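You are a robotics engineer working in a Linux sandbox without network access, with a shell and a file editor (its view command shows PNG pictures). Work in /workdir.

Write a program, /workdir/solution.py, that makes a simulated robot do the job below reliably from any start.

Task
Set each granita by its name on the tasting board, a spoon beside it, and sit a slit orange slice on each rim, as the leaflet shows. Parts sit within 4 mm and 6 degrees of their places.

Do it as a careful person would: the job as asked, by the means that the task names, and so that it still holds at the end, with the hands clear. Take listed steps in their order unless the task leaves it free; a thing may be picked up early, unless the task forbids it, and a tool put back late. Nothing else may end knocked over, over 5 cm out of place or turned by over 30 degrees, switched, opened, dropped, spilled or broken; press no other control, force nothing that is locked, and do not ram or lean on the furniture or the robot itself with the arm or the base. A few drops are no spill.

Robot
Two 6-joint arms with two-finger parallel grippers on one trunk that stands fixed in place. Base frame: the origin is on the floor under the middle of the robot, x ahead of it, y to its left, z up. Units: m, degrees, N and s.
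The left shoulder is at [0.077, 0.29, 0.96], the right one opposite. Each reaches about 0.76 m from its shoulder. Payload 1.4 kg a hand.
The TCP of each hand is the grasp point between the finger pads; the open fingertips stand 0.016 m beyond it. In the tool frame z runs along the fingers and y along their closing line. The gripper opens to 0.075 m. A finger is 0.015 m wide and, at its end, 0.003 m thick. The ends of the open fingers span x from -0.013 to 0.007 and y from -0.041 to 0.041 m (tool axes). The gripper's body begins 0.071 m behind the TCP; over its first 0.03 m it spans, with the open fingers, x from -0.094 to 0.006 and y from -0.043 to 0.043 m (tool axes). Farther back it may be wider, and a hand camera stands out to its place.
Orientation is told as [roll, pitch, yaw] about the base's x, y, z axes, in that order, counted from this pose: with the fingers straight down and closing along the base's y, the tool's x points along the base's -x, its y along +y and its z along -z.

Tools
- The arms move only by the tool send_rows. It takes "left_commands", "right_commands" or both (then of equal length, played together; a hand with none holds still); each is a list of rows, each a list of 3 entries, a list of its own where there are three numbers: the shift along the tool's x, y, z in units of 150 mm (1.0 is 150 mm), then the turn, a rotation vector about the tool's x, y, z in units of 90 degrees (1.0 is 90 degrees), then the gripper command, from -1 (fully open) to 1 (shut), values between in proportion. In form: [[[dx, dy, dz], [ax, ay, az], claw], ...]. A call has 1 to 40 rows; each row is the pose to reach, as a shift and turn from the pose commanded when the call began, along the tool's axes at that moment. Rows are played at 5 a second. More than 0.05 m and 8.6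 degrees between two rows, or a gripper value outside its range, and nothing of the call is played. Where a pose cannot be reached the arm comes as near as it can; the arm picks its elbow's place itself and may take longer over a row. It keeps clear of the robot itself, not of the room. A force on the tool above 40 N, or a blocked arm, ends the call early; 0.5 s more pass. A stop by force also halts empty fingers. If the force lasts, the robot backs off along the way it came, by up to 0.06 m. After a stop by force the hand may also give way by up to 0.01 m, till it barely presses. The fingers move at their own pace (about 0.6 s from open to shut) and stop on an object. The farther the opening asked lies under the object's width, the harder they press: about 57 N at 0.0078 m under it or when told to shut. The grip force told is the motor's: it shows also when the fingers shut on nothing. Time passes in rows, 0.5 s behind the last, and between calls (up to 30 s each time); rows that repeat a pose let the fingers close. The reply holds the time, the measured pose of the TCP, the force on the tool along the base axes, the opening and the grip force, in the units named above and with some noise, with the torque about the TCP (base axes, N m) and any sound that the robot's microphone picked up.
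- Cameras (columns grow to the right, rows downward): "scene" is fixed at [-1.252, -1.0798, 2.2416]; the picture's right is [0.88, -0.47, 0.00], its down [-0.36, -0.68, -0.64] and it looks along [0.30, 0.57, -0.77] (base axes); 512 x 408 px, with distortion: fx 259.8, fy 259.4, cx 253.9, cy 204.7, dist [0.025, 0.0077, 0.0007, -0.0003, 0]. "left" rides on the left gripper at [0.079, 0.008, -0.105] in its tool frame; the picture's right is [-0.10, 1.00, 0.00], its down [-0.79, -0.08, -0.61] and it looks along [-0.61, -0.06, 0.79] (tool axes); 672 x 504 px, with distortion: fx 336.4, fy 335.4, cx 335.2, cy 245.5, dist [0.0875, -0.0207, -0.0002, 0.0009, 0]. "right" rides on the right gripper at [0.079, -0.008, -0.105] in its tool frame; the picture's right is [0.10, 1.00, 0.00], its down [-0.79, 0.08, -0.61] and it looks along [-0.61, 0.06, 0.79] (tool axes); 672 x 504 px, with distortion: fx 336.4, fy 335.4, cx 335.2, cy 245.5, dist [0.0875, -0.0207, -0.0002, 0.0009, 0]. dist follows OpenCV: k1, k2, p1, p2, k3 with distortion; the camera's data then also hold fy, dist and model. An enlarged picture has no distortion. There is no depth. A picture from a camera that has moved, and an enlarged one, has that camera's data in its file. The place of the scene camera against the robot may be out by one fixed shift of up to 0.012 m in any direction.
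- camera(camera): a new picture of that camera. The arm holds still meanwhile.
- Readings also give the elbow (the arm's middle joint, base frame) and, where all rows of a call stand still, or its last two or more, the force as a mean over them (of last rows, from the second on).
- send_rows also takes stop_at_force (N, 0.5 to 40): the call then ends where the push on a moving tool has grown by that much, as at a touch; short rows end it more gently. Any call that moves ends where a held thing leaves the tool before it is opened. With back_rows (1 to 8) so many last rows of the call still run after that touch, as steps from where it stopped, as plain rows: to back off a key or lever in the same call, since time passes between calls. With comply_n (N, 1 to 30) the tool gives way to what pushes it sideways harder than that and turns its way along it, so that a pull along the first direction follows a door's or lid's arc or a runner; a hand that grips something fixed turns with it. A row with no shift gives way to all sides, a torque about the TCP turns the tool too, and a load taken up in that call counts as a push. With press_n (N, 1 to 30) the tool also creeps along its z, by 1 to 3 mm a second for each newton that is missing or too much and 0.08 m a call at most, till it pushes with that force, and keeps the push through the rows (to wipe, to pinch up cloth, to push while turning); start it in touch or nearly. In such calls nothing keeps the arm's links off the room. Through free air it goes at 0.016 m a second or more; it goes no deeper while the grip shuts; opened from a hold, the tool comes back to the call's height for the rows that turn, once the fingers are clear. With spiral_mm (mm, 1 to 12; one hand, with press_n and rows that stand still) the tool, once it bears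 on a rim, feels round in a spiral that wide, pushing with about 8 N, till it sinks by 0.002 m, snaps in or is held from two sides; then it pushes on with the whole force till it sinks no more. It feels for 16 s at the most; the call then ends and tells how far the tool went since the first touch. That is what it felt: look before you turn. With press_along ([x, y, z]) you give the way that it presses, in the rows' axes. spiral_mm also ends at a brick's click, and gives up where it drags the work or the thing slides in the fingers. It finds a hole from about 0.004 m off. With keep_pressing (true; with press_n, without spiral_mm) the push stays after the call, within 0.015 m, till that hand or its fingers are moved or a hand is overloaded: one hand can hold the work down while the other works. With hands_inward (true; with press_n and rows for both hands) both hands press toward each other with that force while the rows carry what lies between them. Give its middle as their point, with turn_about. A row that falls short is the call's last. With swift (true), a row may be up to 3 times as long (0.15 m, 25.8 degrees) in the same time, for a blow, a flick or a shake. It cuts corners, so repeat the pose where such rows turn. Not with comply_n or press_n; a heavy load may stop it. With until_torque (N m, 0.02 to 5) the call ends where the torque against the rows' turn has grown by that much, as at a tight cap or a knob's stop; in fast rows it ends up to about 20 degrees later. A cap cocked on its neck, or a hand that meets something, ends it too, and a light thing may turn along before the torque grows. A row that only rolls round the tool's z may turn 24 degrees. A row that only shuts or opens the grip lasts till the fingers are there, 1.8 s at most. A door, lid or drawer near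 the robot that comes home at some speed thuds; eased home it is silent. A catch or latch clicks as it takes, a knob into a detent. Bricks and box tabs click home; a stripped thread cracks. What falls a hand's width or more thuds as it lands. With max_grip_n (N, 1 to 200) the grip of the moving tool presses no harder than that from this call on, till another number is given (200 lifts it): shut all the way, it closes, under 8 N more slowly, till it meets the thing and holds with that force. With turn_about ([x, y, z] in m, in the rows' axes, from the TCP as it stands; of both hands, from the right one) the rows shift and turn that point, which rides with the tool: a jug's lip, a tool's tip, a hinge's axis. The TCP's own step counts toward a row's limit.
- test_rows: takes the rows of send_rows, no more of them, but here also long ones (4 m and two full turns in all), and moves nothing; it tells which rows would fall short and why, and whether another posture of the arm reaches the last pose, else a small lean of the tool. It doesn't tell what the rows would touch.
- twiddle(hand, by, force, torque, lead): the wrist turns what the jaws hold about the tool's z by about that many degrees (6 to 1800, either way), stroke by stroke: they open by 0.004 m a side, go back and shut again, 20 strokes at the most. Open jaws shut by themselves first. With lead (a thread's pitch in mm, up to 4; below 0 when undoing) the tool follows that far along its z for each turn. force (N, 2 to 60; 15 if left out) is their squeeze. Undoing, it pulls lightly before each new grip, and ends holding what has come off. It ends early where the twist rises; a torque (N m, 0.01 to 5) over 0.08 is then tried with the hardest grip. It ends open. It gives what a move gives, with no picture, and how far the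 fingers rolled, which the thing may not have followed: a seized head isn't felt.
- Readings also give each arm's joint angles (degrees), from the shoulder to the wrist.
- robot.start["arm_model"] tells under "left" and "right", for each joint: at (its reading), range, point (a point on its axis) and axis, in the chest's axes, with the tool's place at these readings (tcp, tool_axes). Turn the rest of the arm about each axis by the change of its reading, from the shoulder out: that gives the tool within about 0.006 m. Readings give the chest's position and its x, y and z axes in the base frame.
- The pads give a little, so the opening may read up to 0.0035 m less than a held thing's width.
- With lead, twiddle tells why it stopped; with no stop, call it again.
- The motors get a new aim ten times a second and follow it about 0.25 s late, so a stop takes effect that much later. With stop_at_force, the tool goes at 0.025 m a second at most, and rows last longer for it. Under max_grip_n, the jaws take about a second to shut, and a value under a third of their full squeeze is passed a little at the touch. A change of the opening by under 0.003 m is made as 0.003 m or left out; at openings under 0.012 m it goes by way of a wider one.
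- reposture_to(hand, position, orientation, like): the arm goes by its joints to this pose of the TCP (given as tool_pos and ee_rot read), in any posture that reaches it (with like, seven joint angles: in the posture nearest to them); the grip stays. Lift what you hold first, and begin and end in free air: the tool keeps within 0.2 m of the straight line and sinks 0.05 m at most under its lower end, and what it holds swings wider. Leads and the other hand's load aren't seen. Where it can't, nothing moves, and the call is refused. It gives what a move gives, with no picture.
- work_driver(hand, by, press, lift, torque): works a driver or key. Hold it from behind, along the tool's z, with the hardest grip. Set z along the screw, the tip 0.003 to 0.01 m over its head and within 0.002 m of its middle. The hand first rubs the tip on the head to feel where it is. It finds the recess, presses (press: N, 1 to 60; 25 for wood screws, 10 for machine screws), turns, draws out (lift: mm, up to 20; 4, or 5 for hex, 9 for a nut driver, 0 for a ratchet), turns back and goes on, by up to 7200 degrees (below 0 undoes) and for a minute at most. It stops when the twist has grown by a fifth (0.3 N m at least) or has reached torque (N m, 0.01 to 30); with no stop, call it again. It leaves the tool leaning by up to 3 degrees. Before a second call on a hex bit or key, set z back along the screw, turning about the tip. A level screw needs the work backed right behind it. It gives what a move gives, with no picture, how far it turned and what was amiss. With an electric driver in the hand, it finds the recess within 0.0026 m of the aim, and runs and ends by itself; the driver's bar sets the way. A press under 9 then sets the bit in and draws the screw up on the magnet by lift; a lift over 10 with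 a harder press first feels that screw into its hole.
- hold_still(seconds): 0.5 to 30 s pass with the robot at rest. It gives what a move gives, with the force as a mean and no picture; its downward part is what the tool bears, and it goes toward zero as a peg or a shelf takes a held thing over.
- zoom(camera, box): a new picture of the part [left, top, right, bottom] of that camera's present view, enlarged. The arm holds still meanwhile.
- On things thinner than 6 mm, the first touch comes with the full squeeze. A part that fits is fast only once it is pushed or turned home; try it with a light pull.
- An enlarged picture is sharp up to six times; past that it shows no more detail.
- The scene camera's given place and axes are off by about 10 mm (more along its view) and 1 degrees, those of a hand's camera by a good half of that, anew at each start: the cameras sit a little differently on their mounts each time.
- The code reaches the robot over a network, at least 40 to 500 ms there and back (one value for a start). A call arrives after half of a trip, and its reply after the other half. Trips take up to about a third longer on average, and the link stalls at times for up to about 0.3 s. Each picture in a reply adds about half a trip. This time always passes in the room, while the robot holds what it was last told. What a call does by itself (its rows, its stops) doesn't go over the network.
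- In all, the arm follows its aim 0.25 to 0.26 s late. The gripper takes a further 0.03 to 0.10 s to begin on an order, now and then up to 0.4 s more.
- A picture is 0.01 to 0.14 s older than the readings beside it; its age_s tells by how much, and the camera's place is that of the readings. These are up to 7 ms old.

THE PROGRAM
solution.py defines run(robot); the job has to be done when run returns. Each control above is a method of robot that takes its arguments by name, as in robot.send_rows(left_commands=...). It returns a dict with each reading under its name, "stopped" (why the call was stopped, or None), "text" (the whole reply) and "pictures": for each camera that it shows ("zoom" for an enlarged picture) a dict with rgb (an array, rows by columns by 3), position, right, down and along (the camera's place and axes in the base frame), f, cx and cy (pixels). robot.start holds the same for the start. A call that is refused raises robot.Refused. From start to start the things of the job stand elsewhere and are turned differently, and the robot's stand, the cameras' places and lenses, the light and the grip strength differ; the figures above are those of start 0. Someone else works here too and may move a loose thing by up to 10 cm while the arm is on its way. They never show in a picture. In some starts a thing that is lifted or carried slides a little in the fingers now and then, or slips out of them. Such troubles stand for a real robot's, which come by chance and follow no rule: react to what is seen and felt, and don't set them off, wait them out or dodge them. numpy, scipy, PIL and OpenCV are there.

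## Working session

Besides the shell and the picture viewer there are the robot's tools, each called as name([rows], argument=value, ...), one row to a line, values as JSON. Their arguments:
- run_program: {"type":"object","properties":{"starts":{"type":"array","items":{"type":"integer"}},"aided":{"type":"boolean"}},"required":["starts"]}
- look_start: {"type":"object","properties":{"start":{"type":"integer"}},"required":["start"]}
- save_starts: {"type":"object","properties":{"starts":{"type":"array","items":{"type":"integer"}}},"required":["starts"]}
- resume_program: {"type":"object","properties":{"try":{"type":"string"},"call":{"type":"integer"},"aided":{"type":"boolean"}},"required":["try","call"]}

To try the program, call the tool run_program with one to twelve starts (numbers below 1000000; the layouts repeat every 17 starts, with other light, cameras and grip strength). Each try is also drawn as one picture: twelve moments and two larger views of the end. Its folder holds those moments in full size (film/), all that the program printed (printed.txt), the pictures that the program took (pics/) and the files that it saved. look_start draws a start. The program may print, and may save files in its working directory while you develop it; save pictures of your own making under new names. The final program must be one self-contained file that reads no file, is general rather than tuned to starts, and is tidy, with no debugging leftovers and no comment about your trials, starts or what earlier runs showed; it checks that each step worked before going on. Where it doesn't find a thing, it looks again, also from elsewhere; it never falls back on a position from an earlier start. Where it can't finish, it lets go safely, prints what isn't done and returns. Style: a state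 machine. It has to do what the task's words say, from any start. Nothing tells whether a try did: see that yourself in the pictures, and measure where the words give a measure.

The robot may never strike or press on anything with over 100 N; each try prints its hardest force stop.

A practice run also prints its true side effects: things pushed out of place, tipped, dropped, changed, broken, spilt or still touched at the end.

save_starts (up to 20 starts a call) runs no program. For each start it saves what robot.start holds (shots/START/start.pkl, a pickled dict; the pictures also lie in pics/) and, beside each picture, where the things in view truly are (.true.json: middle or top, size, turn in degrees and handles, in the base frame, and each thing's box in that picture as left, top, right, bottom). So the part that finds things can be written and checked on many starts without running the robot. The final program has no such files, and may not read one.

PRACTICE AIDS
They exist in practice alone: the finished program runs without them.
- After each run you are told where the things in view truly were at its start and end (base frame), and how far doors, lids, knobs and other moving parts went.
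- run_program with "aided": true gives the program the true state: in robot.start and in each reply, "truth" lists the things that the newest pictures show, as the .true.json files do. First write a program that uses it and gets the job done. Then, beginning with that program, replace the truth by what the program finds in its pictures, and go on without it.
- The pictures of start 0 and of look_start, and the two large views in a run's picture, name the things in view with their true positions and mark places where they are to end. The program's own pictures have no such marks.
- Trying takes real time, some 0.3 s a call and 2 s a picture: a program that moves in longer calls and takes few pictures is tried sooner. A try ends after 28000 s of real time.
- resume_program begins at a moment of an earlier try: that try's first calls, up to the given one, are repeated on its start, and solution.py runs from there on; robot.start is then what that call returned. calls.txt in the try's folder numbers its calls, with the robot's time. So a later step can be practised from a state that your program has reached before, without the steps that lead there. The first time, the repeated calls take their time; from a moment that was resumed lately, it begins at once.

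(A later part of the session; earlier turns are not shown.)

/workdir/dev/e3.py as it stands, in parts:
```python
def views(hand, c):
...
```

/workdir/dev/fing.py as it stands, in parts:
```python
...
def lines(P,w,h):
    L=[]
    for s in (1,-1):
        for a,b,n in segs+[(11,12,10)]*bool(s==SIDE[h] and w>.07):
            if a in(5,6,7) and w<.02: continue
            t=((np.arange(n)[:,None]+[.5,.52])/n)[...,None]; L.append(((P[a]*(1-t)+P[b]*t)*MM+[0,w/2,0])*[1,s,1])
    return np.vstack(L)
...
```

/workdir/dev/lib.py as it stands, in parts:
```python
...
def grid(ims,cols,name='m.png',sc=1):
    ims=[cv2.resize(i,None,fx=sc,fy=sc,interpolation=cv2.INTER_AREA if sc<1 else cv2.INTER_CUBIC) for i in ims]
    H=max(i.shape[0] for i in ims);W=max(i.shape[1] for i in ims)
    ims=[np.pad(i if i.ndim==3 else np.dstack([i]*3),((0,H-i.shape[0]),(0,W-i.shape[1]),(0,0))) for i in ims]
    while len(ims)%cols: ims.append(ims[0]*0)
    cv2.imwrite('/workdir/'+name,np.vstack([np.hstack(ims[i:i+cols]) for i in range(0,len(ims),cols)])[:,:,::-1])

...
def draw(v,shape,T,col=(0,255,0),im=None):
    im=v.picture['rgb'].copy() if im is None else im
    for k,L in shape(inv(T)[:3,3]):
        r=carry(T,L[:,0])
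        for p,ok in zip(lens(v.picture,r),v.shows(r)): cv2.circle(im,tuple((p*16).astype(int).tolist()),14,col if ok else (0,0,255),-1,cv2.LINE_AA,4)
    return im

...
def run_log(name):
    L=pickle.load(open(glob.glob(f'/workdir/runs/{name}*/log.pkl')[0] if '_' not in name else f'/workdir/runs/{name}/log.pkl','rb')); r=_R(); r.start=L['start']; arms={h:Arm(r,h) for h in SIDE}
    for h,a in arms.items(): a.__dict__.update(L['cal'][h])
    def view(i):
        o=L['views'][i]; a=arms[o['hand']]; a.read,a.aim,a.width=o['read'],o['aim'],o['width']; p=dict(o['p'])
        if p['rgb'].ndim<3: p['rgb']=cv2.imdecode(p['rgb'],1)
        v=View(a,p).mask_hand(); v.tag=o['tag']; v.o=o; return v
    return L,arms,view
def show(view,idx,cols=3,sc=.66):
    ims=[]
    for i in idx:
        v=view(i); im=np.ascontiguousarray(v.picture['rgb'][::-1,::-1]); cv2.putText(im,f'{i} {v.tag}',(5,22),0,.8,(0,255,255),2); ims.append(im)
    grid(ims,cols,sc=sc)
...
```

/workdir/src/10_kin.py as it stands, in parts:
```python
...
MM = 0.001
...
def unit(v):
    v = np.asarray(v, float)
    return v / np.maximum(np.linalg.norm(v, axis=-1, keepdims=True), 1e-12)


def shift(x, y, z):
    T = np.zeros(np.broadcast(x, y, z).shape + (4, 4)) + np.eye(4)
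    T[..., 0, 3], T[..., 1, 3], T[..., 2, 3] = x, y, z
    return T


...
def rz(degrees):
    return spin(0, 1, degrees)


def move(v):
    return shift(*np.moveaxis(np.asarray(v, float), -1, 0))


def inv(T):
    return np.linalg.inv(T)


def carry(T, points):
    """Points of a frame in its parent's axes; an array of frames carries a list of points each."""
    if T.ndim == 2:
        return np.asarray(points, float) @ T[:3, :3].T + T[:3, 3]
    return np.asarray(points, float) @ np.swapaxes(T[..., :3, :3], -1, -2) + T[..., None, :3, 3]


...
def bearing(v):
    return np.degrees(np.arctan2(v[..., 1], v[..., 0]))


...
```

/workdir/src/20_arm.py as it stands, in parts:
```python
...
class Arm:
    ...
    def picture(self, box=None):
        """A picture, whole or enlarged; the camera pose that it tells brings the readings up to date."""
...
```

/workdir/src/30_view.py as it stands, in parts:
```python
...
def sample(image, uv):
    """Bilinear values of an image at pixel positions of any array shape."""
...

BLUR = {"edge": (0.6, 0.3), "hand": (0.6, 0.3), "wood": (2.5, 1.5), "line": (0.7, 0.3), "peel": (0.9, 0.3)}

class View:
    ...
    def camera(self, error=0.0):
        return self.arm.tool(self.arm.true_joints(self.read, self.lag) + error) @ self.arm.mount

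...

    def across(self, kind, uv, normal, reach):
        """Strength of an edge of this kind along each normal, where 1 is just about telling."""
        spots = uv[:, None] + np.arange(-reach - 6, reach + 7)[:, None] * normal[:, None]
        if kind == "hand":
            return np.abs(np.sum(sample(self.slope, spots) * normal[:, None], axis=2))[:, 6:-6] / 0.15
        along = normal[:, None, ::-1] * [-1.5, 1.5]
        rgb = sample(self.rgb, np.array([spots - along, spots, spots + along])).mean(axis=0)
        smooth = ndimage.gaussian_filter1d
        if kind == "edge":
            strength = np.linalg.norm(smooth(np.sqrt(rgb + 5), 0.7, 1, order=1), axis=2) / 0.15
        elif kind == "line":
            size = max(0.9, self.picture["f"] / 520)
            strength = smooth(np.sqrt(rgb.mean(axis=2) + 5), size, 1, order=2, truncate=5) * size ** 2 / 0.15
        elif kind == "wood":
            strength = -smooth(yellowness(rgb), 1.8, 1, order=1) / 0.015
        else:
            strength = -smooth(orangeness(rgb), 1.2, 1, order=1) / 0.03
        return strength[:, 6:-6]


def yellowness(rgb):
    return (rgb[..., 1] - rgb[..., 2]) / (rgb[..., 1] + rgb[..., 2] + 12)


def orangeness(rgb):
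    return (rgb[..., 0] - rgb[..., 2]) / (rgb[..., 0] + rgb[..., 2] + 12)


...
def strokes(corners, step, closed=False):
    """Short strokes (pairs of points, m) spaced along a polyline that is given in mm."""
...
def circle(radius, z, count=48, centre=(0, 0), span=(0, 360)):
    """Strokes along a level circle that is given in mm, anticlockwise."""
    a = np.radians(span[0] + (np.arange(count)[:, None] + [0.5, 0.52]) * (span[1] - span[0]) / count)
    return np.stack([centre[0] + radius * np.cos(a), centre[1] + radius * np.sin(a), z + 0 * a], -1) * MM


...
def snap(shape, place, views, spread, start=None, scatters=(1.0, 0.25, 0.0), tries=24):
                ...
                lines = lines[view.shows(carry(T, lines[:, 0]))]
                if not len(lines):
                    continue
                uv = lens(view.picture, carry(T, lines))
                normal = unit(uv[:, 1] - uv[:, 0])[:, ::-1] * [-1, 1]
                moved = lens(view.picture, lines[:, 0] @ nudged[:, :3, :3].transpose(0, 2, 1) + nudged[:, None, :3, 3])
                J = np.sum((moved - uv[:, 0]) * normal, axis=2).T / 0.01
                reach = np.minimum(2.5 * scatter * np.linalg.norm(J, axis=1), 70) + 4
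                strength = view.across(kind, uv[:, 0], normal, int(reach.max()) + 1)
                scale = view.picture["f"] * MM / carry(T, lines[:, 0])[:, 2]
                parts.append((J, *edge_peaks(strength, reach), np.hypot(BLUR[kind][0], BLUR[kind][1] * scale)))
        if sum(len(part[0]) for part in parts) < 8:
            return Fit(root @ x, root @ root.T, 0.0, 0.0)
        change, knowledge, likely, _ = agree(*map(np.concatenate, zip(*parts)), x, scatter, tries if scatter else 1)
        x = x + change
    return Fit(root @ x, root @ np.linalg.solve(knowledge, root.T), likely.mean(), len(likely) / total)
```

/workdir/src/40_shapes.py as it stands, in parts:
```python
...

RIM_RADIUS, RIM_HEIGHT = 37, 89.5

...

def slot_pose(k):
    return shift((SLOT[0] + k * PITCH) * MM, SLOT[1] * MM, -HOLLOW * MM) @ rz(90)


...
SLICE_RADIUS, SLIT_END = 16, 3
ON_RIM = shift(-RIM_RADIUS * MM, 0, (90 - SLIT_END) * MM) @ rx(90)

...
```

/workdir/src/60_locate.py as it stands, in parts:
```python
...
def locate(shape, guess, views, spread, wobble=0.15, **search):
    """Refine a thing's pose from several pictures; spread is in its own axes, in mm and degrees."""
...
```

run_program(starts=[18,20,21,25,28,29,30,33], aided=true)

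```text
start 18: the program crashed; ended at 0 s after 0 calls; force stops 0; side effects: none; picture: runs/012_start18/film.png
truly, at the start (base frame, m): tasting board middle [0.469, -0.211, 0.759], turned -134.0 degrees; tasting spoon middle [0.296, -0.07, 0.756], turned 121.0 degrees; slit orange slice middle [0.456, 0.036, 0.781], turned 32.0 degrees; tasting spoon middle [0.283, -0.15, 0.768], turned 136.0 degrees; raspberry granita middle [0.732, 0.011, 0.803], turned 74.0 degrees; slit orange slice middle [0.426, 0.016, 0.781], turned 32.0 degrees; tasting spoon middle [0.255, -0.179, 0.768], turned 136.0 degrees; mint granita middle [0.353, -0.558, 0.803], turned -172.0 degrees; slit orange slice middle [0.395, -0.003, 0.781], turned 32.0 degrees; tasting spoon middle [0.227, -0.208, 0.768], turned 136.0 degrees; coffee granita middle [0.67, 0.134, 0.803], turned 120.0 degrees; slit orange slice middle [0.365, -0.022, 0.781], turned 32.0 degrees; garnish rail middle [0.412, 0.008, 0.767], turned -148.0 degrees; spoon rest middle [0.269, -0.165, 0.757], turned -134.0 degrees; leaflet middle [0.605, -0.38, 0.883], turned -136.0 degrees
truly, at the end (base frame, m): tasting board middle [0.469, -0.211, 0.759], turned -134.0 degrees; tasting spoon middle [0.296, -0.07, 0.756], turned 121.0 degrees; slit orange slice middle [0.456, 0.036, 0.781], turned 32.0 degrees; tasting spoon middle [0.283, -0.15, 0.768], turned 136.0 degrees; raspberry granita middle [0.732, 0.011, 0.803], turned 74.0 degrees; slit orange slice middle [0.426, 0.016, 0.781], turned 32.0 degrees; tasting spoon middle [0.255, -0.179, 0.768], turned 136.0 degrees; mint granita middle [0.353, -0.558, 0.803], turned -172.0 degrees; slit orange slice middle [0.395, -0.003, 0.781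], turned 32.0 degrees; tasting spoon middle [0.227, -0.208, 0.768], turned 136.0 degrees; coffee granita middle [0.67, 0.134, 0.803], turned 120.0 degrees; slit orange slice middle [0.365, -0.022, 0.781], turned 32.0 degrees; garnish rail middle [0.412, 0.008, 0.767], turned -148.0 degrees; spoon rest middle [0.269, -0.165, 0.757], turned -134.0 degrees; leaflet middle [0.605, -0.38, 0.883], turned -136.0 degrees
Traceback (most recent call last):
KeyError: 'run'

start 20: the program crashed; ended at 0 s after 0 calls; force stops 0; side effects: none; picture: runs/012_start20/film.png
truly, at the start (base frame, m): tasting board middle [0.688, -0.113, 0.759], turned -87.0 degrees; tasting spoon middle [0.509, -0.145, 0.768], turned -170.0 degrees; passion fruit granita middle [0.485, -0.463, 0.803], turned -99.0 degrees; slit orange slice middle [0.486, 0.036, 0.781], turned 86.0 degrees; tasting spoon middle [0.515, -0.185, 0.768], turned -170.0 degrees; raspberry granita middle [0.656, 0.213, 0.803], turned -109.0 degrees; tasting spoon middle [0.522, -0.224, 0.768], turned -170.0 degrees; mint granita middle [0.712, -0.479, 0.803], turned -134.0 degrees; tasting spoon middle [0.559, -0.388, 0.754], turned -93.0 degrees; coffee granita middle [0.53, 0.223, 0.803], turned 63.0 degrees; slit orange slice middle [0.48, -0.072, 0.781], turned 86.0 degrees; garnish rail middle [0.483, -0.016, 0.767], turned -94.0 degrees; spoon rest middle [0.518, -0.204, 0.757], turned -80.0 degrees
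truly, at the end (base frame, m): tasting board middle [0.688, -0.113, 0.759], turned -87.0 degrees; tasting spoon middle [0.509, -0.145, 0.768], turned -170.0 degrees; passion fruit granita middle [0.485, -0.463, 0.803], turned -99.0 degrees; slit orange slice middle [0.486, 0.036, 0.781], turned 86.0 degrees; tasting spoon middle [0.515, -0.185, 0.768], turned -170.0 degrees; raspberry granita middle [0.656, 0.213, 0.803], turned -109.0 degrees; tasting spoon middle [0.522, -0.224, 0.768], turned -170.0 degrees; mint granita middle [0.712, -0.479, 0.803], turned -134.0 degrees; tasting spoon middle [0.559, -0.388, 0.754], turned -93.0 degrees; coffee granita middle [0.53, 0.223, 0.803], turned 63.0 degrees; slit orange slice middle [0.48, -0.072, 0.781], turned 86.0 degrees; garnish rail middle [0.483, -0.016, 0.767], turned -94.0 degrees; spoon rest middle [0.518, -0.204, 0.757], turned -80.0 degrees
Traceback (most recent call last):
KeyError: 'run'

start 21: the program crashed; ended at 0 s after 0 calls; force stops 0; side effects: none; picture: runs/012_start21/film.png
truly, at the start (base frame, m): tasting board middle [0.64, -0.105, 0.759], turned -90.0 degrees; tasting spoon middle [0.477, -0.155, 0.768], turned 169.0 degrees; passion fruit granita middle [0.47, -0.471, 0.803], turned -171.0 degrees; slit orange slice middle [0.472, 0.075, 0.781], turned 85.0 degrees; tasting spoon middle [0.469, -0.195, 0.768], turned 169.0 degrees; raspberry granita middle [0.615, 0.251, 0.803], turned -95.0 degrees; slit orange slice middle [0.469, 0.039, 0.781], turned 85.0 degrees; tasting spoon middle [0.462, -0.234, 0.768], turned 169.0 degrees; mint granita middle [0.69, -0.437, 0.803], turned 147.0 degrees; slit orange slice middle [0.466, 0.003, 0.781], turned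 85.0 degrees; tasting spoon middle [0.455, -0.273, 0.768], turned 169.0 degrees; coffee granita middle [0.475, 0.252, 0.803], turned 73.0 degrees; slit orange slice middle [0.462, -0.033, 0.781], turned 85.0 degrees; garnish rail middle [0.467, 0.022, 0.767], turned -95.0 degrees; orange slice middle [0.47, -0.732, 0.767], turned -90.0 degrees; spoon rest middle [0.466, -0.214, 0.757], turned -101.0 degrees
truly, at the end (base frame, m): tasting board middle [0.64, -0.105, 0.759], turned -90.0 degrees; tasting spoon middle [0.477, -0.155, 0.768], turned 169.0 degrees; passion fruit granita middle [0.47, -0.471, 0.803], turned -171.0 degrees; slit orange slice middle [0.472, 0.075, 0.781], turned 85.0 degrees; tasting spoon middle [0.469, -0.195, 0.768], turned 169.0 degrees; raspberry granita middle [0.615, 0.251, 0.803], turned -95.0 degrees; slit orange slice middle [0.469, 0.039, 0.781], turned 85.0 degrees; tasting spoon middle [0.462, -0.234, 0.768], turned 169.0 degrees; mint granita middle [0.69, -0.437, 0.803], turned 147.0 degrees; slit orange slice middle [0.466, 0.003, 0.781], turned 85.0 degrees; tasting spoon middle [0.455, -0.273, 0.768], turned 169.0 degrees; coffee granita middle [0.475, 0.252, 0.803], turned 73.0 degrees; slit orange slice middle [0.462, -0.033, 0.781], turned 85.0 degrees; garnish rail middle [0.467, 0.022, 0.767], turned -95.0 degrees; orange slice middle [0.47, -0.732, 0.767], turned -90.0 degrees; spoon rest middle [0.466, -0.214, 0.757], turned -101.0 degrees
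Traceback (most recent call last):
KeyError: 'run'

start 25: the program crashed; ended at 0 s after 0 calls; force stops 0; side effects: none; picture: runs/012_start25/film.png
truly, at the start (base frame, m): tasting board middle [0.648, -0.105, 0.759], turned -89.0 degrees; tasting spoon middle [0.469, -0.16, 0.768], turned 179.0 degrees; passion fruit granita middle [0.52, -0.45, 0.803], turned 9.0 degrees; slit orange slice middle [0.521, 0.097, 0.781], turned 54.0 degrees; tasting spoon middle [0.468, -0.2, 0.768], turned 179.0 degrees; raspberry granita middle [0.606, 0.283, 0.803], turned 49.0 degrees; slit orange slice middle [0.5, 0.068, 0.781], turned 54.0 degrees; tasting spoon middle [0.468, -0.24, 0.768], turned 179.0 degrees; mint granita middle [0.657, -0.427, 0.803], turned -83.0 degrees; tasting spoon middle [0.467, -0.279, 0.768], turned 179.0 degrees; coffee granita middle [0.46, 0.233, 0.803], turned 125.0 degrees; slit orange slice middle [0.457, 0.009, 0.781], turned 54.0 degrees; garnish rail middle [0.49, 0.054, 0.767], turned -126.0 degrees; spoon rest middle [0.468, -0.22, 0.757], turned -91.0 degrees; orange slice middle [0.47, -0.733, 0.767], turned -90.0 degrees
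truly, at the end (base frame, m): tasting board middle [0.648, -0.105, 0.759], turned -89.0 degrees; tasting spoon middle [0.469, -0.16, 0.768], turned 179.0 degrees; passion fruit granita middle [0.52, -0.45, 0.803], turned 9.0 degrees; slit orange slice middle [0.521, 0.097, 0.781], turned 54.0 degrees; tasting spoon middle [0.468, -0.2, 0.768], turned 179.0 degrees; raspberry granita middle [0.606, 0.283, 0.803], turned 49.0 degrees; slit orange slice middle [0.5, 0.068, 0.781], turned 54.0 degrees; tasting spoon middle [0.468, -0.24, 0.768], turned 179.0 degrees; mint granita middle [0.657, -0.427, 0.803], turned -83.0 degrees; tasting spoon middle [0.467, -0.279, 0.768], turned 179.0 degrees; coffee granita middle [0.46, 0.233, 0.803], turned 125.0 degrees; slit orange slice middle [0.457, 0.009, 0.781], turned 54.0 degrees; garnish rail middle [0.49, 0.054, 0.767], turned -126.0 degrees; spoon rest middle [0.468, -0.22, 0.757], turned -91.0 degrees; orange slice middle [0.47, -0.733, 0.767], turned -90.0 degrees
Traceback (most recent call last):
KeyError: 'run'

start 28: the program crashed; ended at 0 s after 0 calls; force stops 0; side effects: none; picture: runs/012_start28/film.png
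truly, at the start (base frame, m): tasting board middle [0.687, -0.001, 0.759], turned -90.0 degrees; tasting spoon middle [0.504, -0.12, 0.759], turned -14.0 degrees; passion fruit granita middle [0.489, -0.38, 0.803], turned -21.0 degrees; slit orange slice middle [0.505, 0.137, 0.781], turned 108.0 degrees; tasting spoon middle [0.53, -0.188, 0.768], turned 178.0 degrees; raspberry granita middle [0.787, 0.331, 0.803], turned 171.0 degrees; slit orange slice middle [0.516, 0.103, 0.781], turned 108.0 degrees; tasting spoon middle [0.529, -0.228, 0.768], turned 178.0 degrees; mint granita middle [0.706, -0.335, 0.803], turned 152.0 degrees; slit orange slice middle [0.527, 0.068, 0.781], turned 108.0 degrees; tasting spoon middle [0.527, -0.268, 0.768], turned 178.0 degrees; coffee granita middle [0.609, 0.308, 0.803], turned -87.0 degrees; slit orange slice middle [0.538, 0.034, 0.781], turned 108.0 degrees; garnish rail middle [0.521, 0.087, 0.767], turned -72.0 degrees; orange slice middle [0.52, -0.682, 0.767], turned -90.0 degrees; spoon rest middle [0.529, -0.208, 0.757], turned -92.0 degrees
truly, at the end (base frame, m): tasting board middle [0.687, -0.001, 0.759], turned -90.0 degrees; tasting spoon middle [0.504, -0.12, 0.759], turned -14.0 degrees; passion fruit granita middle [0.489, -0.38, 0.803], turned -21.0 degrees; slit orange slice middle [0.505, 0.137, 0.781], turned 108.0 degrees; tasting spoon middle [0.53, -0.188, 0.768], turned 178.0 degrees; raspberry granita middle [0.787, 0.331, 0.803], turned 171.0 degrees; slit orange slice middle [0.516, 0.103, 0.781], turned 108.0 degrees; tasting spoon middle [0.529, -0.228, 0.768], turned 178.0 degrees; mint granita middle [0.706, -0.335, 0.803], turned 152.0 degrees; slit orange slice middle [0.527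, 0.068, 0.781], turned 108.0 degrees; tasting spoon middle [0.527, -0.268, 0.768], turned 178.0 degrees; coffee granita middle [0.609, 0.308, 0.803], turned -87.0 degrees; slit orange slice middle [0.538, 0.034, 0.781], turned 108.0 degrees; garnish rail middle [0.521, 0.087, 0.767], turned -72.0 degrees; orange slice middle [0.52, -0.682, 0.767], turned -90.0 degrees; spoon rest middle [0.529, -0.208, 0.757], turned -92.0 degrees
Traceback (most recent call last):
KeyError: 'run'

start 29: the program crashed; ended at 0 s after 0 calls; force stops 0; side effects: none; picture: runs/012_start29/film.png
truly, at the start (base frame, m): tasting board middle [0.63, -0.07, 0.759], turned -90.0 degrees; tasting spoon middle [0.447, -0.11, 0.768], turned 179.0 degrees; passion fruit granita middle [0.492, -0.421, 0.803], turned -140.0 degrees; slit orange slice middle [0.464, 0.061, 0.781], turned 88.0 degrees; tasting spoon middle [0.447, -0.15, 0.768], turned 179.0 degrees; raspberry granita middle [0.647, 0.232, 0.803], turned 2.0 degrees; slit orange slice middle [0.462, 0.025, 0.781], turned 88.0 degrees; tasting spoon middle [0.446, -0.19, 0.768], turned 179.0 degrees; mint granita middle [0.666, -0.392, 0.803], turned -5.0 degrees; slit orange slice middle [0.461, -0.011, 0.781], turned 88.0 degrees; tasting spoon middle [0.471, -0.323, 0.754], turned 5.0 degrees; coffee granita middle [0.481, 0.228, 0.803], turned -92.0 degrees; slit orange slice middle [0.459, -0.047, 0.781], turned 88.0 degrees; spoon rest middle [0.446, -0.17, 0.757], turned -91.0 degrees; garnish rail middle [0.461, 0.009, 0.767], turned -92.0 degrees
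truly, at the end (base frame, m): tasting board middle [0.63, -0.07, 0.759], turned -90.0 degrees; tasting spoon middle [0.447, -0.11, 0.768], turned 179.0 degrees; passion fruit granita middle [0.492, -0.421, 0.803], turned -140.0 degrees; slit orange slice middle [0.464, 0.061, 0.781], turned 88.0 degrees; tasting spoon middle [0.447, -0.15, 0.768], turned 179.0 degrees; raspberry granita middle [0.647, 0.232, 0.803], turned 2.0 degrees; slit orange slice middle [0.462, 0.025, 0.781], turned 88.0 degrees; tasting spoon middle [0.446, -0.19, 0.768], turned 179.0 degrees; mint granita middle [0.666, -0.392, 0.803], turned -5.0 degrees; slit orange slice middle [0.461, -0.011, 0.781], turned 88.0 degrees; tasting spoon middle [0.471, -0.323, 0.754], turned 5.0 degrees; coffee granita middle [0.481, 0.228, 0.803], turned -92.0 degrees; slit orange slice middle [0.459, -0.047, 0.781], turned 88.0 degrees; spoon rest middle [0.446, -0.17, 0.757], turned -91.0 degrees; garnish rail middle [0.461, 0.009, 0.767], turned -92.0 degrees
Traceback (most recent call last):
KeyError: 'run'

start 30: the program crashed; ended at 0 s after 0 calls; force stops 0; side effects: none; picture: runs/012_start30/film.png
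truly, at the start (base frame, m): tasting board middle [0.636, -0.057, 0.759], turned -89.0 degrees; tasting spoon middle [0.474, -0.154, 0.768], turned 174.0 degrees; passion fruit granita middle [0.442, -0.389, 0.803], turned -28.0 degrees; slit orange slice middle [0.486, 0.1, 0.781], turned 105.0 degrees; tasting spoon middle [0.47, -0.194, 0.768], turned 174.0 degrees; raspberry granita middle [0.749, 0.267, 0.803], turned 141.0 degrees; slit orange slice middle [0.496, 0.065, 0.781], turned 105.0 degrees; tasting spoon middle [0.466, -0.234, 0.768], turned 174.0 degrees; mint granita middle [0.568, -0.511, 0.803], turned 129.0 degrees; slit orange slice middle [0.505, 0.03, 0.781], turned 105.0 degrees; tasting spoon middle [0.463, -0.274, 0.768], turned 174.0 degrees; coffee granita middle [0.456, 0.266, 0.803], turned -9.0 degrees; slit orange slice middle [0.514, -0.005, 0.781], turned 105.0 degrees; garnish rail middle [0.5, 0.049, 0.767], turned -75.0 degrees; spoon rest middle [0.468, -0.214, 0.757], turned -96.0 degrees; orange slice middle [0.47, -0.733, 0.767], turned -90.0 degrees
truly, at the end (base frame, m): tasting board middle [0.636, -0.057, 0.759], turned -89.0 degrees; tasting spoon middle [0.474, -0.154, 0.768], turned 174.0 degrees; passion fruit granita middle [0.442, -0.389, 0.803], turned -28.0 degrees; slit orange slice middle [0.486, 0.1, 0.781], turned 105.0 degrees; tasting spoon middle [0.47, -0.194, 0.768], turned 174.0 degrees; raspberry granita middle [0.749, 0.267, 0.803], turned 141.0 degrees; slit orange slice middle [0.496, 0.065, 0.781], turned 105.0 degrees; tasting spoon middle [0.466, -0.234, 0.768], turned 174.0 degrees; mint granita middle [0.568, -0.511, 0.803], turned 129.0 degrees; slit orange slice middle [0.505,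 0.03, 0.781], turned 105.0 degrees; tasting spoon middle [0.463, -0.274, 0.768], turned 174.0 degrees; coffee granita middle [0.456, 0.266, 0.803], turned -9.0 degrees; slit orange slice middle [0.514, -0.005, 0.781], turned 105.0 degrees; garnish rail middle [0.5, 0.049, 0.767], turned -75.0 degrees; spoon rest middle [0.468, -0.214, 0.757], turned -96.0 degrees; orange slice middle [0.47, -0.733, 0.767], turned -90.0 degrees
Traceback (most recent call last):
KeyError: 'run'

start 33: the program crashed; ended at 0 s after 0 calls; force stops 0; side effects: none; picture: runs/012_start33/film.png
truly, at the start (base frame, m): tasting board middle [0.638, -0.061, 0.759], turned -89.0 degrees; tasting spoon middle [0.478, -0.193, 0.768], turned 176.0 degrees; passion fruit granita middle [0.51, -0.438, 0.803], turned 112.0 degrees; slit orange slice middle [0.463, 0.141, 0.781], turned 114.0 degrees; tasting spoon middle [0.475, -0.233, 0.768], turned 176.0 degrees; slit orange slice middle [0.478, 0.108, 0.781], turned 114.0 degrees; tasting spoon middle [0.472, -0.273, 0.768], turned 176.0 degrees; mint granita middle [0.64, -0.458, 0.803], turned -179.0 degrees; slit orange slice middle [0.492, 0.075, 0.781], turned 114.0 degrees; tasting spoon middle [0.469, -0.313, 0.768], turned 176.0 degrees; coffee granita middle [0.526, 0.293, 0.803], turned 6.0 degrees; slit orange slice middle [0.507, 0.042, 0.781], turned 114.0 degrees; garnish rail middle [0.484, 0.093, 0.767], turned -66.0 degrees; spoon rest middle [0.474, -0.253, 0.757], turned -94.0 degrees; orange slice middle [0.47, -0.732, 0.767], turned -90.0 degrees; orange slice middle [0.47, -0.797, 0.767], turned -50.0 degrees
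truly, at the end (base frame, m): tasting board middle [0.638, -0.061, 0.759], turned -89.0 degrees; tasting spoon middle [0.478, -0.193, 0.768], turned 176.0 degrees; passion fruit granita middle [0.51, -0.438, 0.803], turned 112.0 degrees; slit orange slice middle [0.463, 0.141, 0.781], turned 114.0 degrees; tasting spoon middle [0.475, -0.233, 0.768], turned 176.0 degrees; slit orange slice middle [0.478, 0.108, 0.781], turned 114.0 degrees; tasting spoon middle [0.472, -0.273, 0.768], turned 176.0 degrees; mint granita middle [0.64, -0.458, 0.803], turned -179.0 degrees; slit orange slice middle [0.492, 0.075, 0.781], turned 114.0 degrees; tasting spoon middle [0.469, -0.313, 0.768], turned 176.0 degrees; coffee granita middle [0.526, 0.293, 0.803], turned 6.0 degrees; slit orange slice middle [0.507, 0.042, 0.781], turned 114.0 degrees; garnish rail middle [0.484, 0.093, 0.767], turned -66.0 degrees; spoon rest middle [0.474, -0.253, 0.757], turned -94.0 degrees; orange slice middle [0.47, -0.732, 0.767], turned -90.0 degrees; orange slice middle [0.47, -0.797, 0.767], turned -50.0 degrees
Traceback (most recent call last):
KeyError: 'run'
```

```bash
cd /workdir; head -4 dev/e6.py > dev/exp.py; cat dev/exp.py; cat > build.sh <<'E'
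#!/bin/sh
# ./build.sh [extra dev files]
cd /workdir && cat src/*.py "$@" > solution.py && python3 -c "import runpy; assert runpy.run_path('solution.py')['run']" && echo built
E
./build.sh dev/log.py dev/exp.py dev/e7.py; python3 -m pyflakes --version 2>&1 | head -1
```

```text
def run(robot):
    robot=Spy(robot); c=Cell(robot)
    try: work(c,robot)
    finally: dump(c,robot)
built
python3.13: No module named pyflakes
```

run_program(starts=[18], aided=true)

```text
start 18: the program crashed; ended at 277 s after 125 calls; force stops 0; side effects: none; picture: runs/013_start18/film.png
truly, at the start (base frame, m): tasting board middle [0.469, -0.211, 0.759], turned -134.0 degrees; tasting spoon middle [0.296, -0.07, 0.756], turned 121.0 degrees; slit orange slice middle [0.456, 0.036, 0.781], turned 32.0 degrees; tasting spoon middle [0.283, -0.15, 0.768], turned 136.0 degrees; raspberry granita middle [0.732, 0.011, 0.803], turned 74.0 degrees; slit orange slice middle [0.426, 0.016, 0.781], turned 32.0 degrees; tasting spoon middle [0.255, -0.179, 0.768], turned 136.0 degrees; mint granita middle [0.353, -0.558, 0.803], turned -172.0 degrees; slit orange slice middle [0.395, -0.003, 0.781], turned 32.0 degrees; tasting spoon middle [0.227, -0.208, 0.768], turned 136.0 degrees; coffee granita middle [0.67, 0.134, 0.803], turned 120.0 degrees; slit orange slice middle [0.365, -0.022, 0.781], turned 32.0 degrees; garnish rail middle [0.412, 0.008, 0.767], turned -148.0 degrees; spoon rest middle [0.269, -0.165, 0.757], turned -134.0 degrees; leaflet middle [0.605, -0.38, 0.883], turned -136.0 degrees
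truly, at the end (base frame, m): tasting board middle [0.469, -0.211, 0.759], turned -134.0 degrees; tasting spoon middle [0.296, -0.07, 0.756], turned 121.0 degrees; passion fruit granita middle [0.101, -0.496, 0.803], turned 172.0 degrees; slit orange slice middle [0.456, 0.036, 0.781], turned 32.0 degrees; raspberry granita middle [0.732, 0.011, 0.803], turned 74.0 degrees; slit orange slice middle [0.426, 0.016, 0.781], turned 32.0 degrees; mint granita middle [0.353, -0.558, 0.803], turned -172.0 degrees; slit orange slice middle [0.395, -0.003, 0.781], turned 32.0 degrees; coffee granita middle [0.67, 0.134, 0.803], turned 120.0 degrees; slit orange slice middle [0.365, -0.022, 0.781], turned 32.0 degrees; orange slice middle [-0.115, -0.567, 0.767], turned -135.0 degrees; spoon rest middle [0.269, -0.165, 0.757], turned -134.0 degrees; drying tray middle [-0.046, -0.711, 0.765], turned -135.0 degrees; orange slice middle [-0.161, -0.613, 0.767], turned -95.0 degrees; draining rack middle [-0.184, -0.636, 0.757], turned -135.0 degrees; orange slice middle [-0.207, -0.659, 0.767], turned -55.0 degrees
truly, parts that move: gift box right inner wall turns from 90 (shut) to 0 (open) degrees: -0 at the start, -0 to -0 on the way, -0 at the end
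[0.78, 0.79, 0.81]
Traceback (most recent call last):
  File "solution.py", line 1027, in run
    try: work(c,robot)
         ~~~~^^^^^^^^^
  File "solution.py", line 1055, in work
    try: c.travel(a,q); c.look(a,pts(t,t.pose),25)
         ~~~~~~~~^^^^^
  File "solution.py", line 955, in travel
    arm.sweep(route(arm, q, self.obstacles(), room, **carrying), 36)
    ~~~~~~~~~^^^^^^^^^^^^^^^^^^^^^^^^^^^^^^^^^^^^^^^^^^^^^^^^^^^^^^^
  File "solution.py", line 295, in sweep
    self.follow(np.array([np.interp(at, along, j) for j in knots.T]).T, learn)
    ~~~~~~~~~~~^^^^^^^^^^^^^^^^^^^^^^^^^^^^^^^^^^^^^^^^^^^^^^^^^^^^^^^^^^^^^^^
  File "solution.py", line 1008, in _follow
    b=s.joints(); r=_fo(s,path,learn,urge); LOG['moves'].append(dict(tag=LOG.get('tag'),hand=s.hand,before=b,goal=np.array(path[-1]),n=len(path),after=s.joints(),aim=s.aim.copy(),read=s.read.copy(),sag=s.sag.copy(),friction=s.friction.copy(),way=s.way.copy(),weight=s.weight,learn=learn,call=LOG.get('calls'))); return r
                    ~~~^^^^^^^^^^^^^^^^^^^
  File "solution.py", line 276, in follow
    self.play(aims + aims[-1:])
    ~~~~~~~~~^^^^^^^^^^^^^^^^^^
  File "solution.py", line 260, in play
    self.finish(self.robot.send_rows(**{self.hand + "_commands": rows}, **options), aim)
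                ~~~~~~~~~~~~~~~~~~~~^^^^^^^^^^^^^^^^^^^^^^^^^^^^^^^^^^^^^^^^^^^^^^
  File "solution.py", line 1019, in f
    def f(**k): LOG['calls']+=1; return s.note(getattr(s.r,n)(**k))
                                               ~~~~~~~~~~~~~~^^^^^
Refused: row 1 steps farther than a row can; nothing moved
```

```bash
cd /workdir; cat > t.py <<'E'
exec(open('dev/lib.py').read())
L,arms,view=run_log('013')
for m in L['moves'][-14:]:
    d=m['goal']-m['before']
    print('%-8s %s %2d'%(m['tag'],m['hand'][0],m['n']),' '.join('%5.0f'%x for x in m['after']),'|',' '.join('%5.2f'%x for x in m['aim']-m['read']),'|',' '.join('%5.2f'%x for x in m['after']-m['goal']))
for a in arms.values(): print(a.offset)
show(view,[i for i,o in enumerate(L['views']) if o['tag']!='cal'],6,.45)
E
python3 t.py
```

```text
slice 9  l 22   -39    51    52    70    -3   -22 |  0.44  1.31 -0.70  0.98 -1.28 -0.99 | -0.08  0.25 -0.18  0.36  0.04  0.13
slice 9  l 23   -47    44    68    63    28    74 | -0.48 -2.17  0.83 -1.28  1.26  0.84 |  0.15  0.56 -0.00 -0.15 -0.03  0.03
spoon 0  l 20    30   -21   100    75    -0    -0 |  0.43 -0.64  0.81  1.51 -1.13 -0.85 | -0.05 -1.14  0.01 -0.21 -0.13 -0.03
spoon 0  r 16    32    -3   130    46     5    26 |  0.33  0.82  0.95 -0.87  1.01  1.01 |  0.04  0.58  0.11 -0.27  0.07 -0.28
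spoon 0  r 14    24     4   123    51    -0   -25 | -0.06  1.05 -1.30  1.10 -1.27 -1.34 | -0.35  0.20  0.16  0.04  0.21  0.56
spoon 1  r 14    29   -13   138    48     5    29 |  0.35 -1.03  1.05 -1.24  1.03  0.82 | -0.02 -0.30  0.02  0.17  0.02 -0.03
spoon 1  r 13    18     6   124    55     2   -20 | -0.36  1.28 -1.46  1.01 -0.90 -0.89 |  0.13 -0.04  0.33  0.09 -0.22  0.01
spoon 2  r 14    44    18   108    47     5    29 |  0.41  1.20 -1.11 -1.23  0.91  0.75 | -0.15  0.05 -0.09  0.11  0.17  0.09
spoon 2  r 15    44    10   120    36    -7   -30 |  0.26 -1.80  0.92 -0.96 -1.12 -0.91 |  0.10  0.60  0.20 -0.19  0.05  0.05
spoon 3  r 14    33     5   122    46     4    25 | -0.21 -1.36  0.79  0.72  0.91  0.60 | -0.15  0.00  0.31  0.40  0.13  0.26
spoon 3  r 15    30     4   123    46    -4   -31 | -0.44 -1.41  0.98 -1.13 -0.94 -0.88 |  0.23  0.09  0.06  0.03 -0.14  0.01
glass 4  r 24   -75     5   112    67    -1    13 | -0.33  1.07 -1.41  1.08  0.96  0.60 |  0.01  0.21  0.30 -0.04  0.07  0.23
glass 4  r 24   -32   -34   148    63   -44   -88 |  0.41 -1.00  1.04 -0.54 -1.09 -0.76 | -0.16 -0.34  0.02 -0.55  0.05 -0.09
hover 4  r 40   -61   -24   143    59    -9   -25 | -46.50 19.71 -2.55 -14.47 54.93 110.06 | 46.32 -18.52  3.77 13.54 -53.67 -109.35
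[-0.9   0.46  0.57 -3.09  0.43 -1.01]
[-0.34  0.2   0.06  0.23 -1.72  2.8 ]
```

View /workdir/m.png

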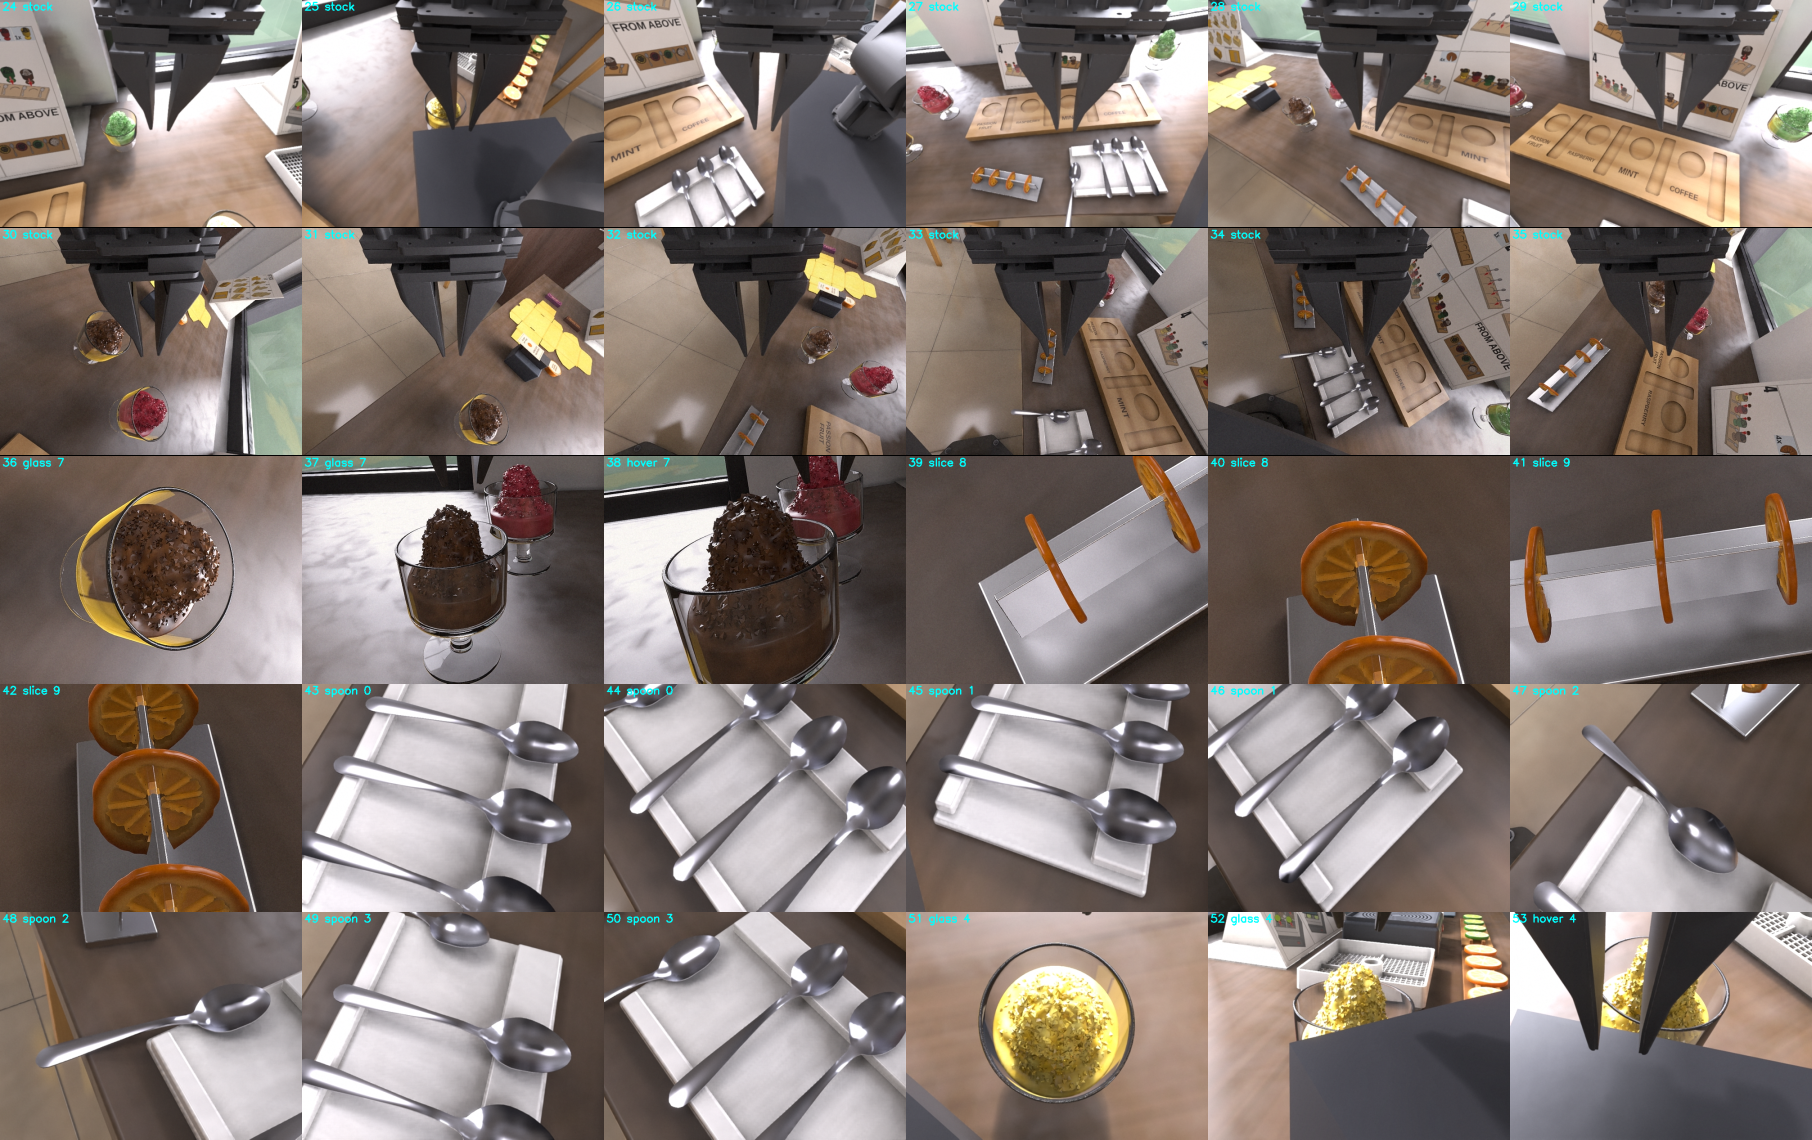

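```bash
cd /workdir; cat > t.py <<'E'
exec(open('dev/lib.py').read())
L,arms,view=run_log('013')
def ray(i,x,y):
    k=i-24; u=671-(x-302*(k%6))/.45; w=503-(y-228*(k//6))/.45*227/228; v=view(i); p=v.picture
    d=cv2.undistortPoints(np.array([[[u,w]]]),np.array([[p['f'],0,p['cx']],[0,p.get('fy',p['f']),p['cy']],[0,0,1]]),np.array(p.get('dist',[0]*5),float))[0,0]
    C=v.camera(); return C[:3,3],unit(C[:3,:3]@[*d,1])
for r in ((25,413,131),(25,558,118),(26,812,75),(26,775,226),(52,1290,1043),(52,1509,987),(53,1511,1010),(53,1811,1068),(34,1209,395),(34,1320,455),(27,1172,226)):
    o,d=ray(*r); print(r,[(o+d*(z-o[2])/d[2])[:2].round(3).tolist() for z in(.87,.89,.91)])
E
python3 t.py; python3 - <<'E'
import cv2,glob
f=sorted(glob.glob('/workdir/runs/013_start18/film/*.png'))[-1]; im=cv2.imread(f); print(im.shape); cv2.imwrite('/workdir/m.png',im)
E
```

```text
(25, 413, 131) [[0.161, -0.43], [0.162, -0.419], [0.163, -0.409]]
(25, 558, 118) [[-0.072, -0.425], [-0.044, -0.415], [-0.016, -0.405]]
(26, 812, 75) [[0.127, -0.39], [0.137, -0.359], [0.147, -0.328]]
(26, 775, 226) [[0.178, -0.141], [0.182, -0.14], [0.186, -0.138]]
(52, 1290, 1043) [[0.169, -0.416], [0.179, -0.384], [0.19, -0.353]]
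(52, 1509, 987) [[0.065, -0.417], [0.11, -0.385], [0.155, -0.353]]
(53, 1511, 1010) [[0.16, -0.423], [0.154, -0.405], [0.148, -0.387]]
(53, 1811, 1068) [[0.046, -0.425], [0.059, -0.407], [0.072, -0.389]]
(34, 1209, 395) [[0.179, -0.021], [0.18, -0.028], [0.181, -0.036]]
(34, 1320, 455) [[0.162, -0.153], [0.164, -0.149], [0.167, -0.145]]
(27, 1172, 226) [[0.185, -0.105], [0.19, -0.098], [0.195, -0.091]]
(400, 640, 3)
```

View /workdir/m.png

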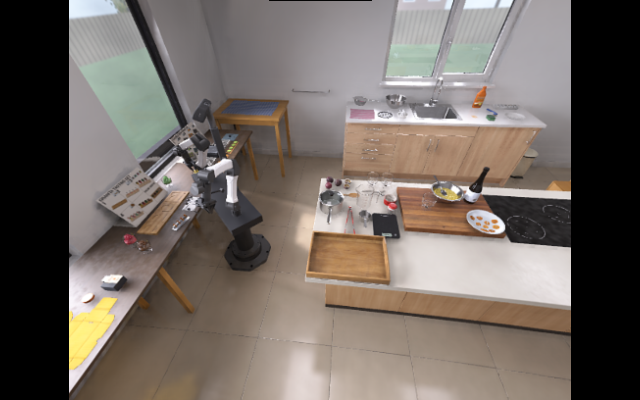

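```bash
cd /workdir
python3 - <<'E'
import re
def sub(f,a,b):
    s=open(f).read(); assert s.count(a)==1,(f,a,s.count(a)); open(f,'w').write(s.replace(a,b))
def between(f,a,b,new):
    s=open(f).read(); i=s.index(a); j=s.index(b,i) if b else len(s); open(f,'w').write(s[:i]+new+s[j:])
open('dev/ed.py','w').write('''def sub(f,a,b):
    s=open(f).read(); assert s.count(a)==1,(f,a,s.count(a)); open(f,'w').write(s.replace(a,b))
def between(f,a,b,new):
    s=open(f).read(); i=s.index(a); j=s.index(b,i) if b else len(s); open(f,'w').write(s[:i]+new+s[j:])
''')
f='src/30_view.py'
between(f,'    def across(','def yellowness','''    def across(self, kind, uv, normal, reach, scale):
        """Strength of an edge of this kind along each normal, where 1 is just about telling."""
        pad = 6 + int(scale)
        spots = uv[:, None] + np.arange(-reach - pad, reach + pad + 1)[:, None] * normal[:, None]
        if kind == "hand":
            return np.abs(np.sum(sample(self.slope, spots) * normal[:, None], axis=2))[:, pad:-pad] / 0.15
        along = normal[:, None, ::-1] * [-1.5, 1.5]
        rgb = sample(self.rgb, np.array([spots - along, spots, spots + along])).mean(axis=0)
        smooth = ndimage.gaussian_filter1d
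        if kind == "wood":
            strength = -smooth(yellowness(rgb), 1.8, 1, order=1) / 0.015
        elif kind == "peel":
            strength = -smooth(orangeness(rgb), 1.2, 1, order=1) / 0.025
        else:
            strength = np.linalg.norm(smooth(np.sqrt(rgb + 5), 0.7, 1, order=1), axis=2) / 0.15
        if kind == "lip":
            half = max(1.3, 0.85 * scale)
            strength = np.sqrt(np.prod([ndimage.shift(strength, (0, s), order=1) for s in (half, -half)], axis=0))
            strength = smooth(strength, 0.4 * half, 1)
        return strength[:, pad:-pad]


''')
sub(f,'''                strength = view.across(kind, uv[:, 0], normal, int(reach.max()) + 1)
                scale = view.picture["f"] * MM / carry(T, lines[:, 0])[:, 2]
''','''                scale = view.picture["f"] * MM / carry(T, lines[:, 0])[:, 2]
                strength = view.across(kind, uv[:, 0], normal, int(reach.max()) + 1, scale.mean())
''')
sub(f,'"line": (0.7, 0.3)','"lip": (0.7, 0.3)')
f='src/40_shapes.py'
between(f,'RIM_RADIUS, RIM_HEIGHT','def slot_pose','''def rounded(lines, radius, eye):
    """The silhouette, to the right as the eye sees it, of a tube round some strokes."""
    return lines + radius * MM * unit(np.cross(lines[:, 1:] - lines[:, :1], eye - lines))


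def unhidden(lines, eye, radius, low, high):
    """The strokes that an upright cylinder round the origin does not hide."""
    sight = lines[:, :1] / MM + unit(eye - lines[:, :1]) * np.arange(10, 120, 6)[:, None]
    inside = (np.hypot(sight[..., 0], sight[..., 1]) < radius) & (sight[..., 2] > low) & (sight[..., 2] < high)
    return lines[~inside.any(axis=1)]


RIM_RADIUS, RIM_HEIGHT, FOOT_RADIUS = 37, 90, 28
G0 = np.array([37, 89, 34.4, 37.6, 29.3, 42.5, 5, 7, 28, 1.0])


def glass_edges(eye, g=G0):
    """The lip, and the silhouettes of bowl, stem and foot."""
    towards, far = bearing(eye), np.hypot(*eye[:2]) / MM
    half = np.degrees(np.arccos(min(1, (31 + 0.08 * eye[2] / MM) / far)))
    bowl, base = [], [circle(g[8], g[9], 28)]
    if half > 50:
        bowl.append(rounded(circle(g[4], g[5], 18, span=(towards - half, towards + half)), g[6], eye))
        for side in (1, -1):
            bowl.append(carry(rz(towards + side * half), strokes([(g[2], 0, 44), (g[3], 0, 86)], 3.5)))
            base.append(carry(rz(towards + side * 88), strokes([(g[7], 0, 14), (g[7], 0, 32)], 3)))
    return [("lip", unhidden(circle(g[0], g[1], 72), eye, 21, 70, 104)),
            ("edge", np.vstack(bowl + [unhidden(np.vstack(base), eye, 37, 36, 90)]))]


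''')
sub(f,'(90 - SLIT_END)','(RIM_HEIGHT - SLIT_END)')
E
cat > t.py <<'E'
exec(open('dev/lib.py').read())
inst=[]
def tw(L,v):
    tb=[t for t in v.o['truth'].values() if 'tasting board' in t['name']][0]
    return L['board']@inv(move(tb['centre'][:2]+[.768])@rz(tb['yaw']))
for r,idx,n in (('011',(37,38,39,41),'mint'),('013',(36,37,38),'coffee')):
    L,arms,view=run_log(r); vs=[view(i) for i in idx]
    t=[t for t in vs[0].o['truth'].values() if n in t['name']][0]
    inst.append([vs,tw(L,vs[0])@move(t['centre'][:2]+[.75])])
ims=[]
for vs,P in inst:
    P,f=locate(glass_edges,P,vs,[4,4,2,.5,.5,.01]);print(f.x,f.match)
    for v in vs:
        Q,f=locate(glass_edges,P,[v],[2,2,2,2,2,.01]); print('  ',f.x[:5],f.match)
        ims.append(draw(v,glass_edges,inv(v.camera())@Q,(255,0,255))[::-1,::-1])
grid(ims[:1]+ims[2:],3)
E
python3 t.py
```

```text
[-0.63 -2.33 -3.56 -0.51 -0.4  -0.    0.04  0.15 -0.35  0.14 -0.07  0.21 -0.08  0.04] 0.6106478724930943
   [ 2.36  0.33 -1.48  0.3  -1.68] 0.7609310641867014
   [ 0.29 -2.61  0.25 -0.73  0.01] 0.6945161987276871
   [-0.09  0.2   0.01 -0.31  0.04] 0.6778663735114053
   [4.   1.39 0.36 0.56 0.4 ] 0.6703914536140033
[ 0.25  1.05 -4.01  0.19 -0.62 -0.   -0.37  0.37 -0.05 -0.04 -0.32 -0.03] 0.656600536232918
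   [ 0.08  1.84 -1.15  0.1  -0.66] 0.8053382545980976
   [-0.39 -0.19 -0.21  0.08  0.53] 0.6412238025906855
   [ 3.4  -2.69  0.04 -1.   -0.45] 0.690777158636288
```

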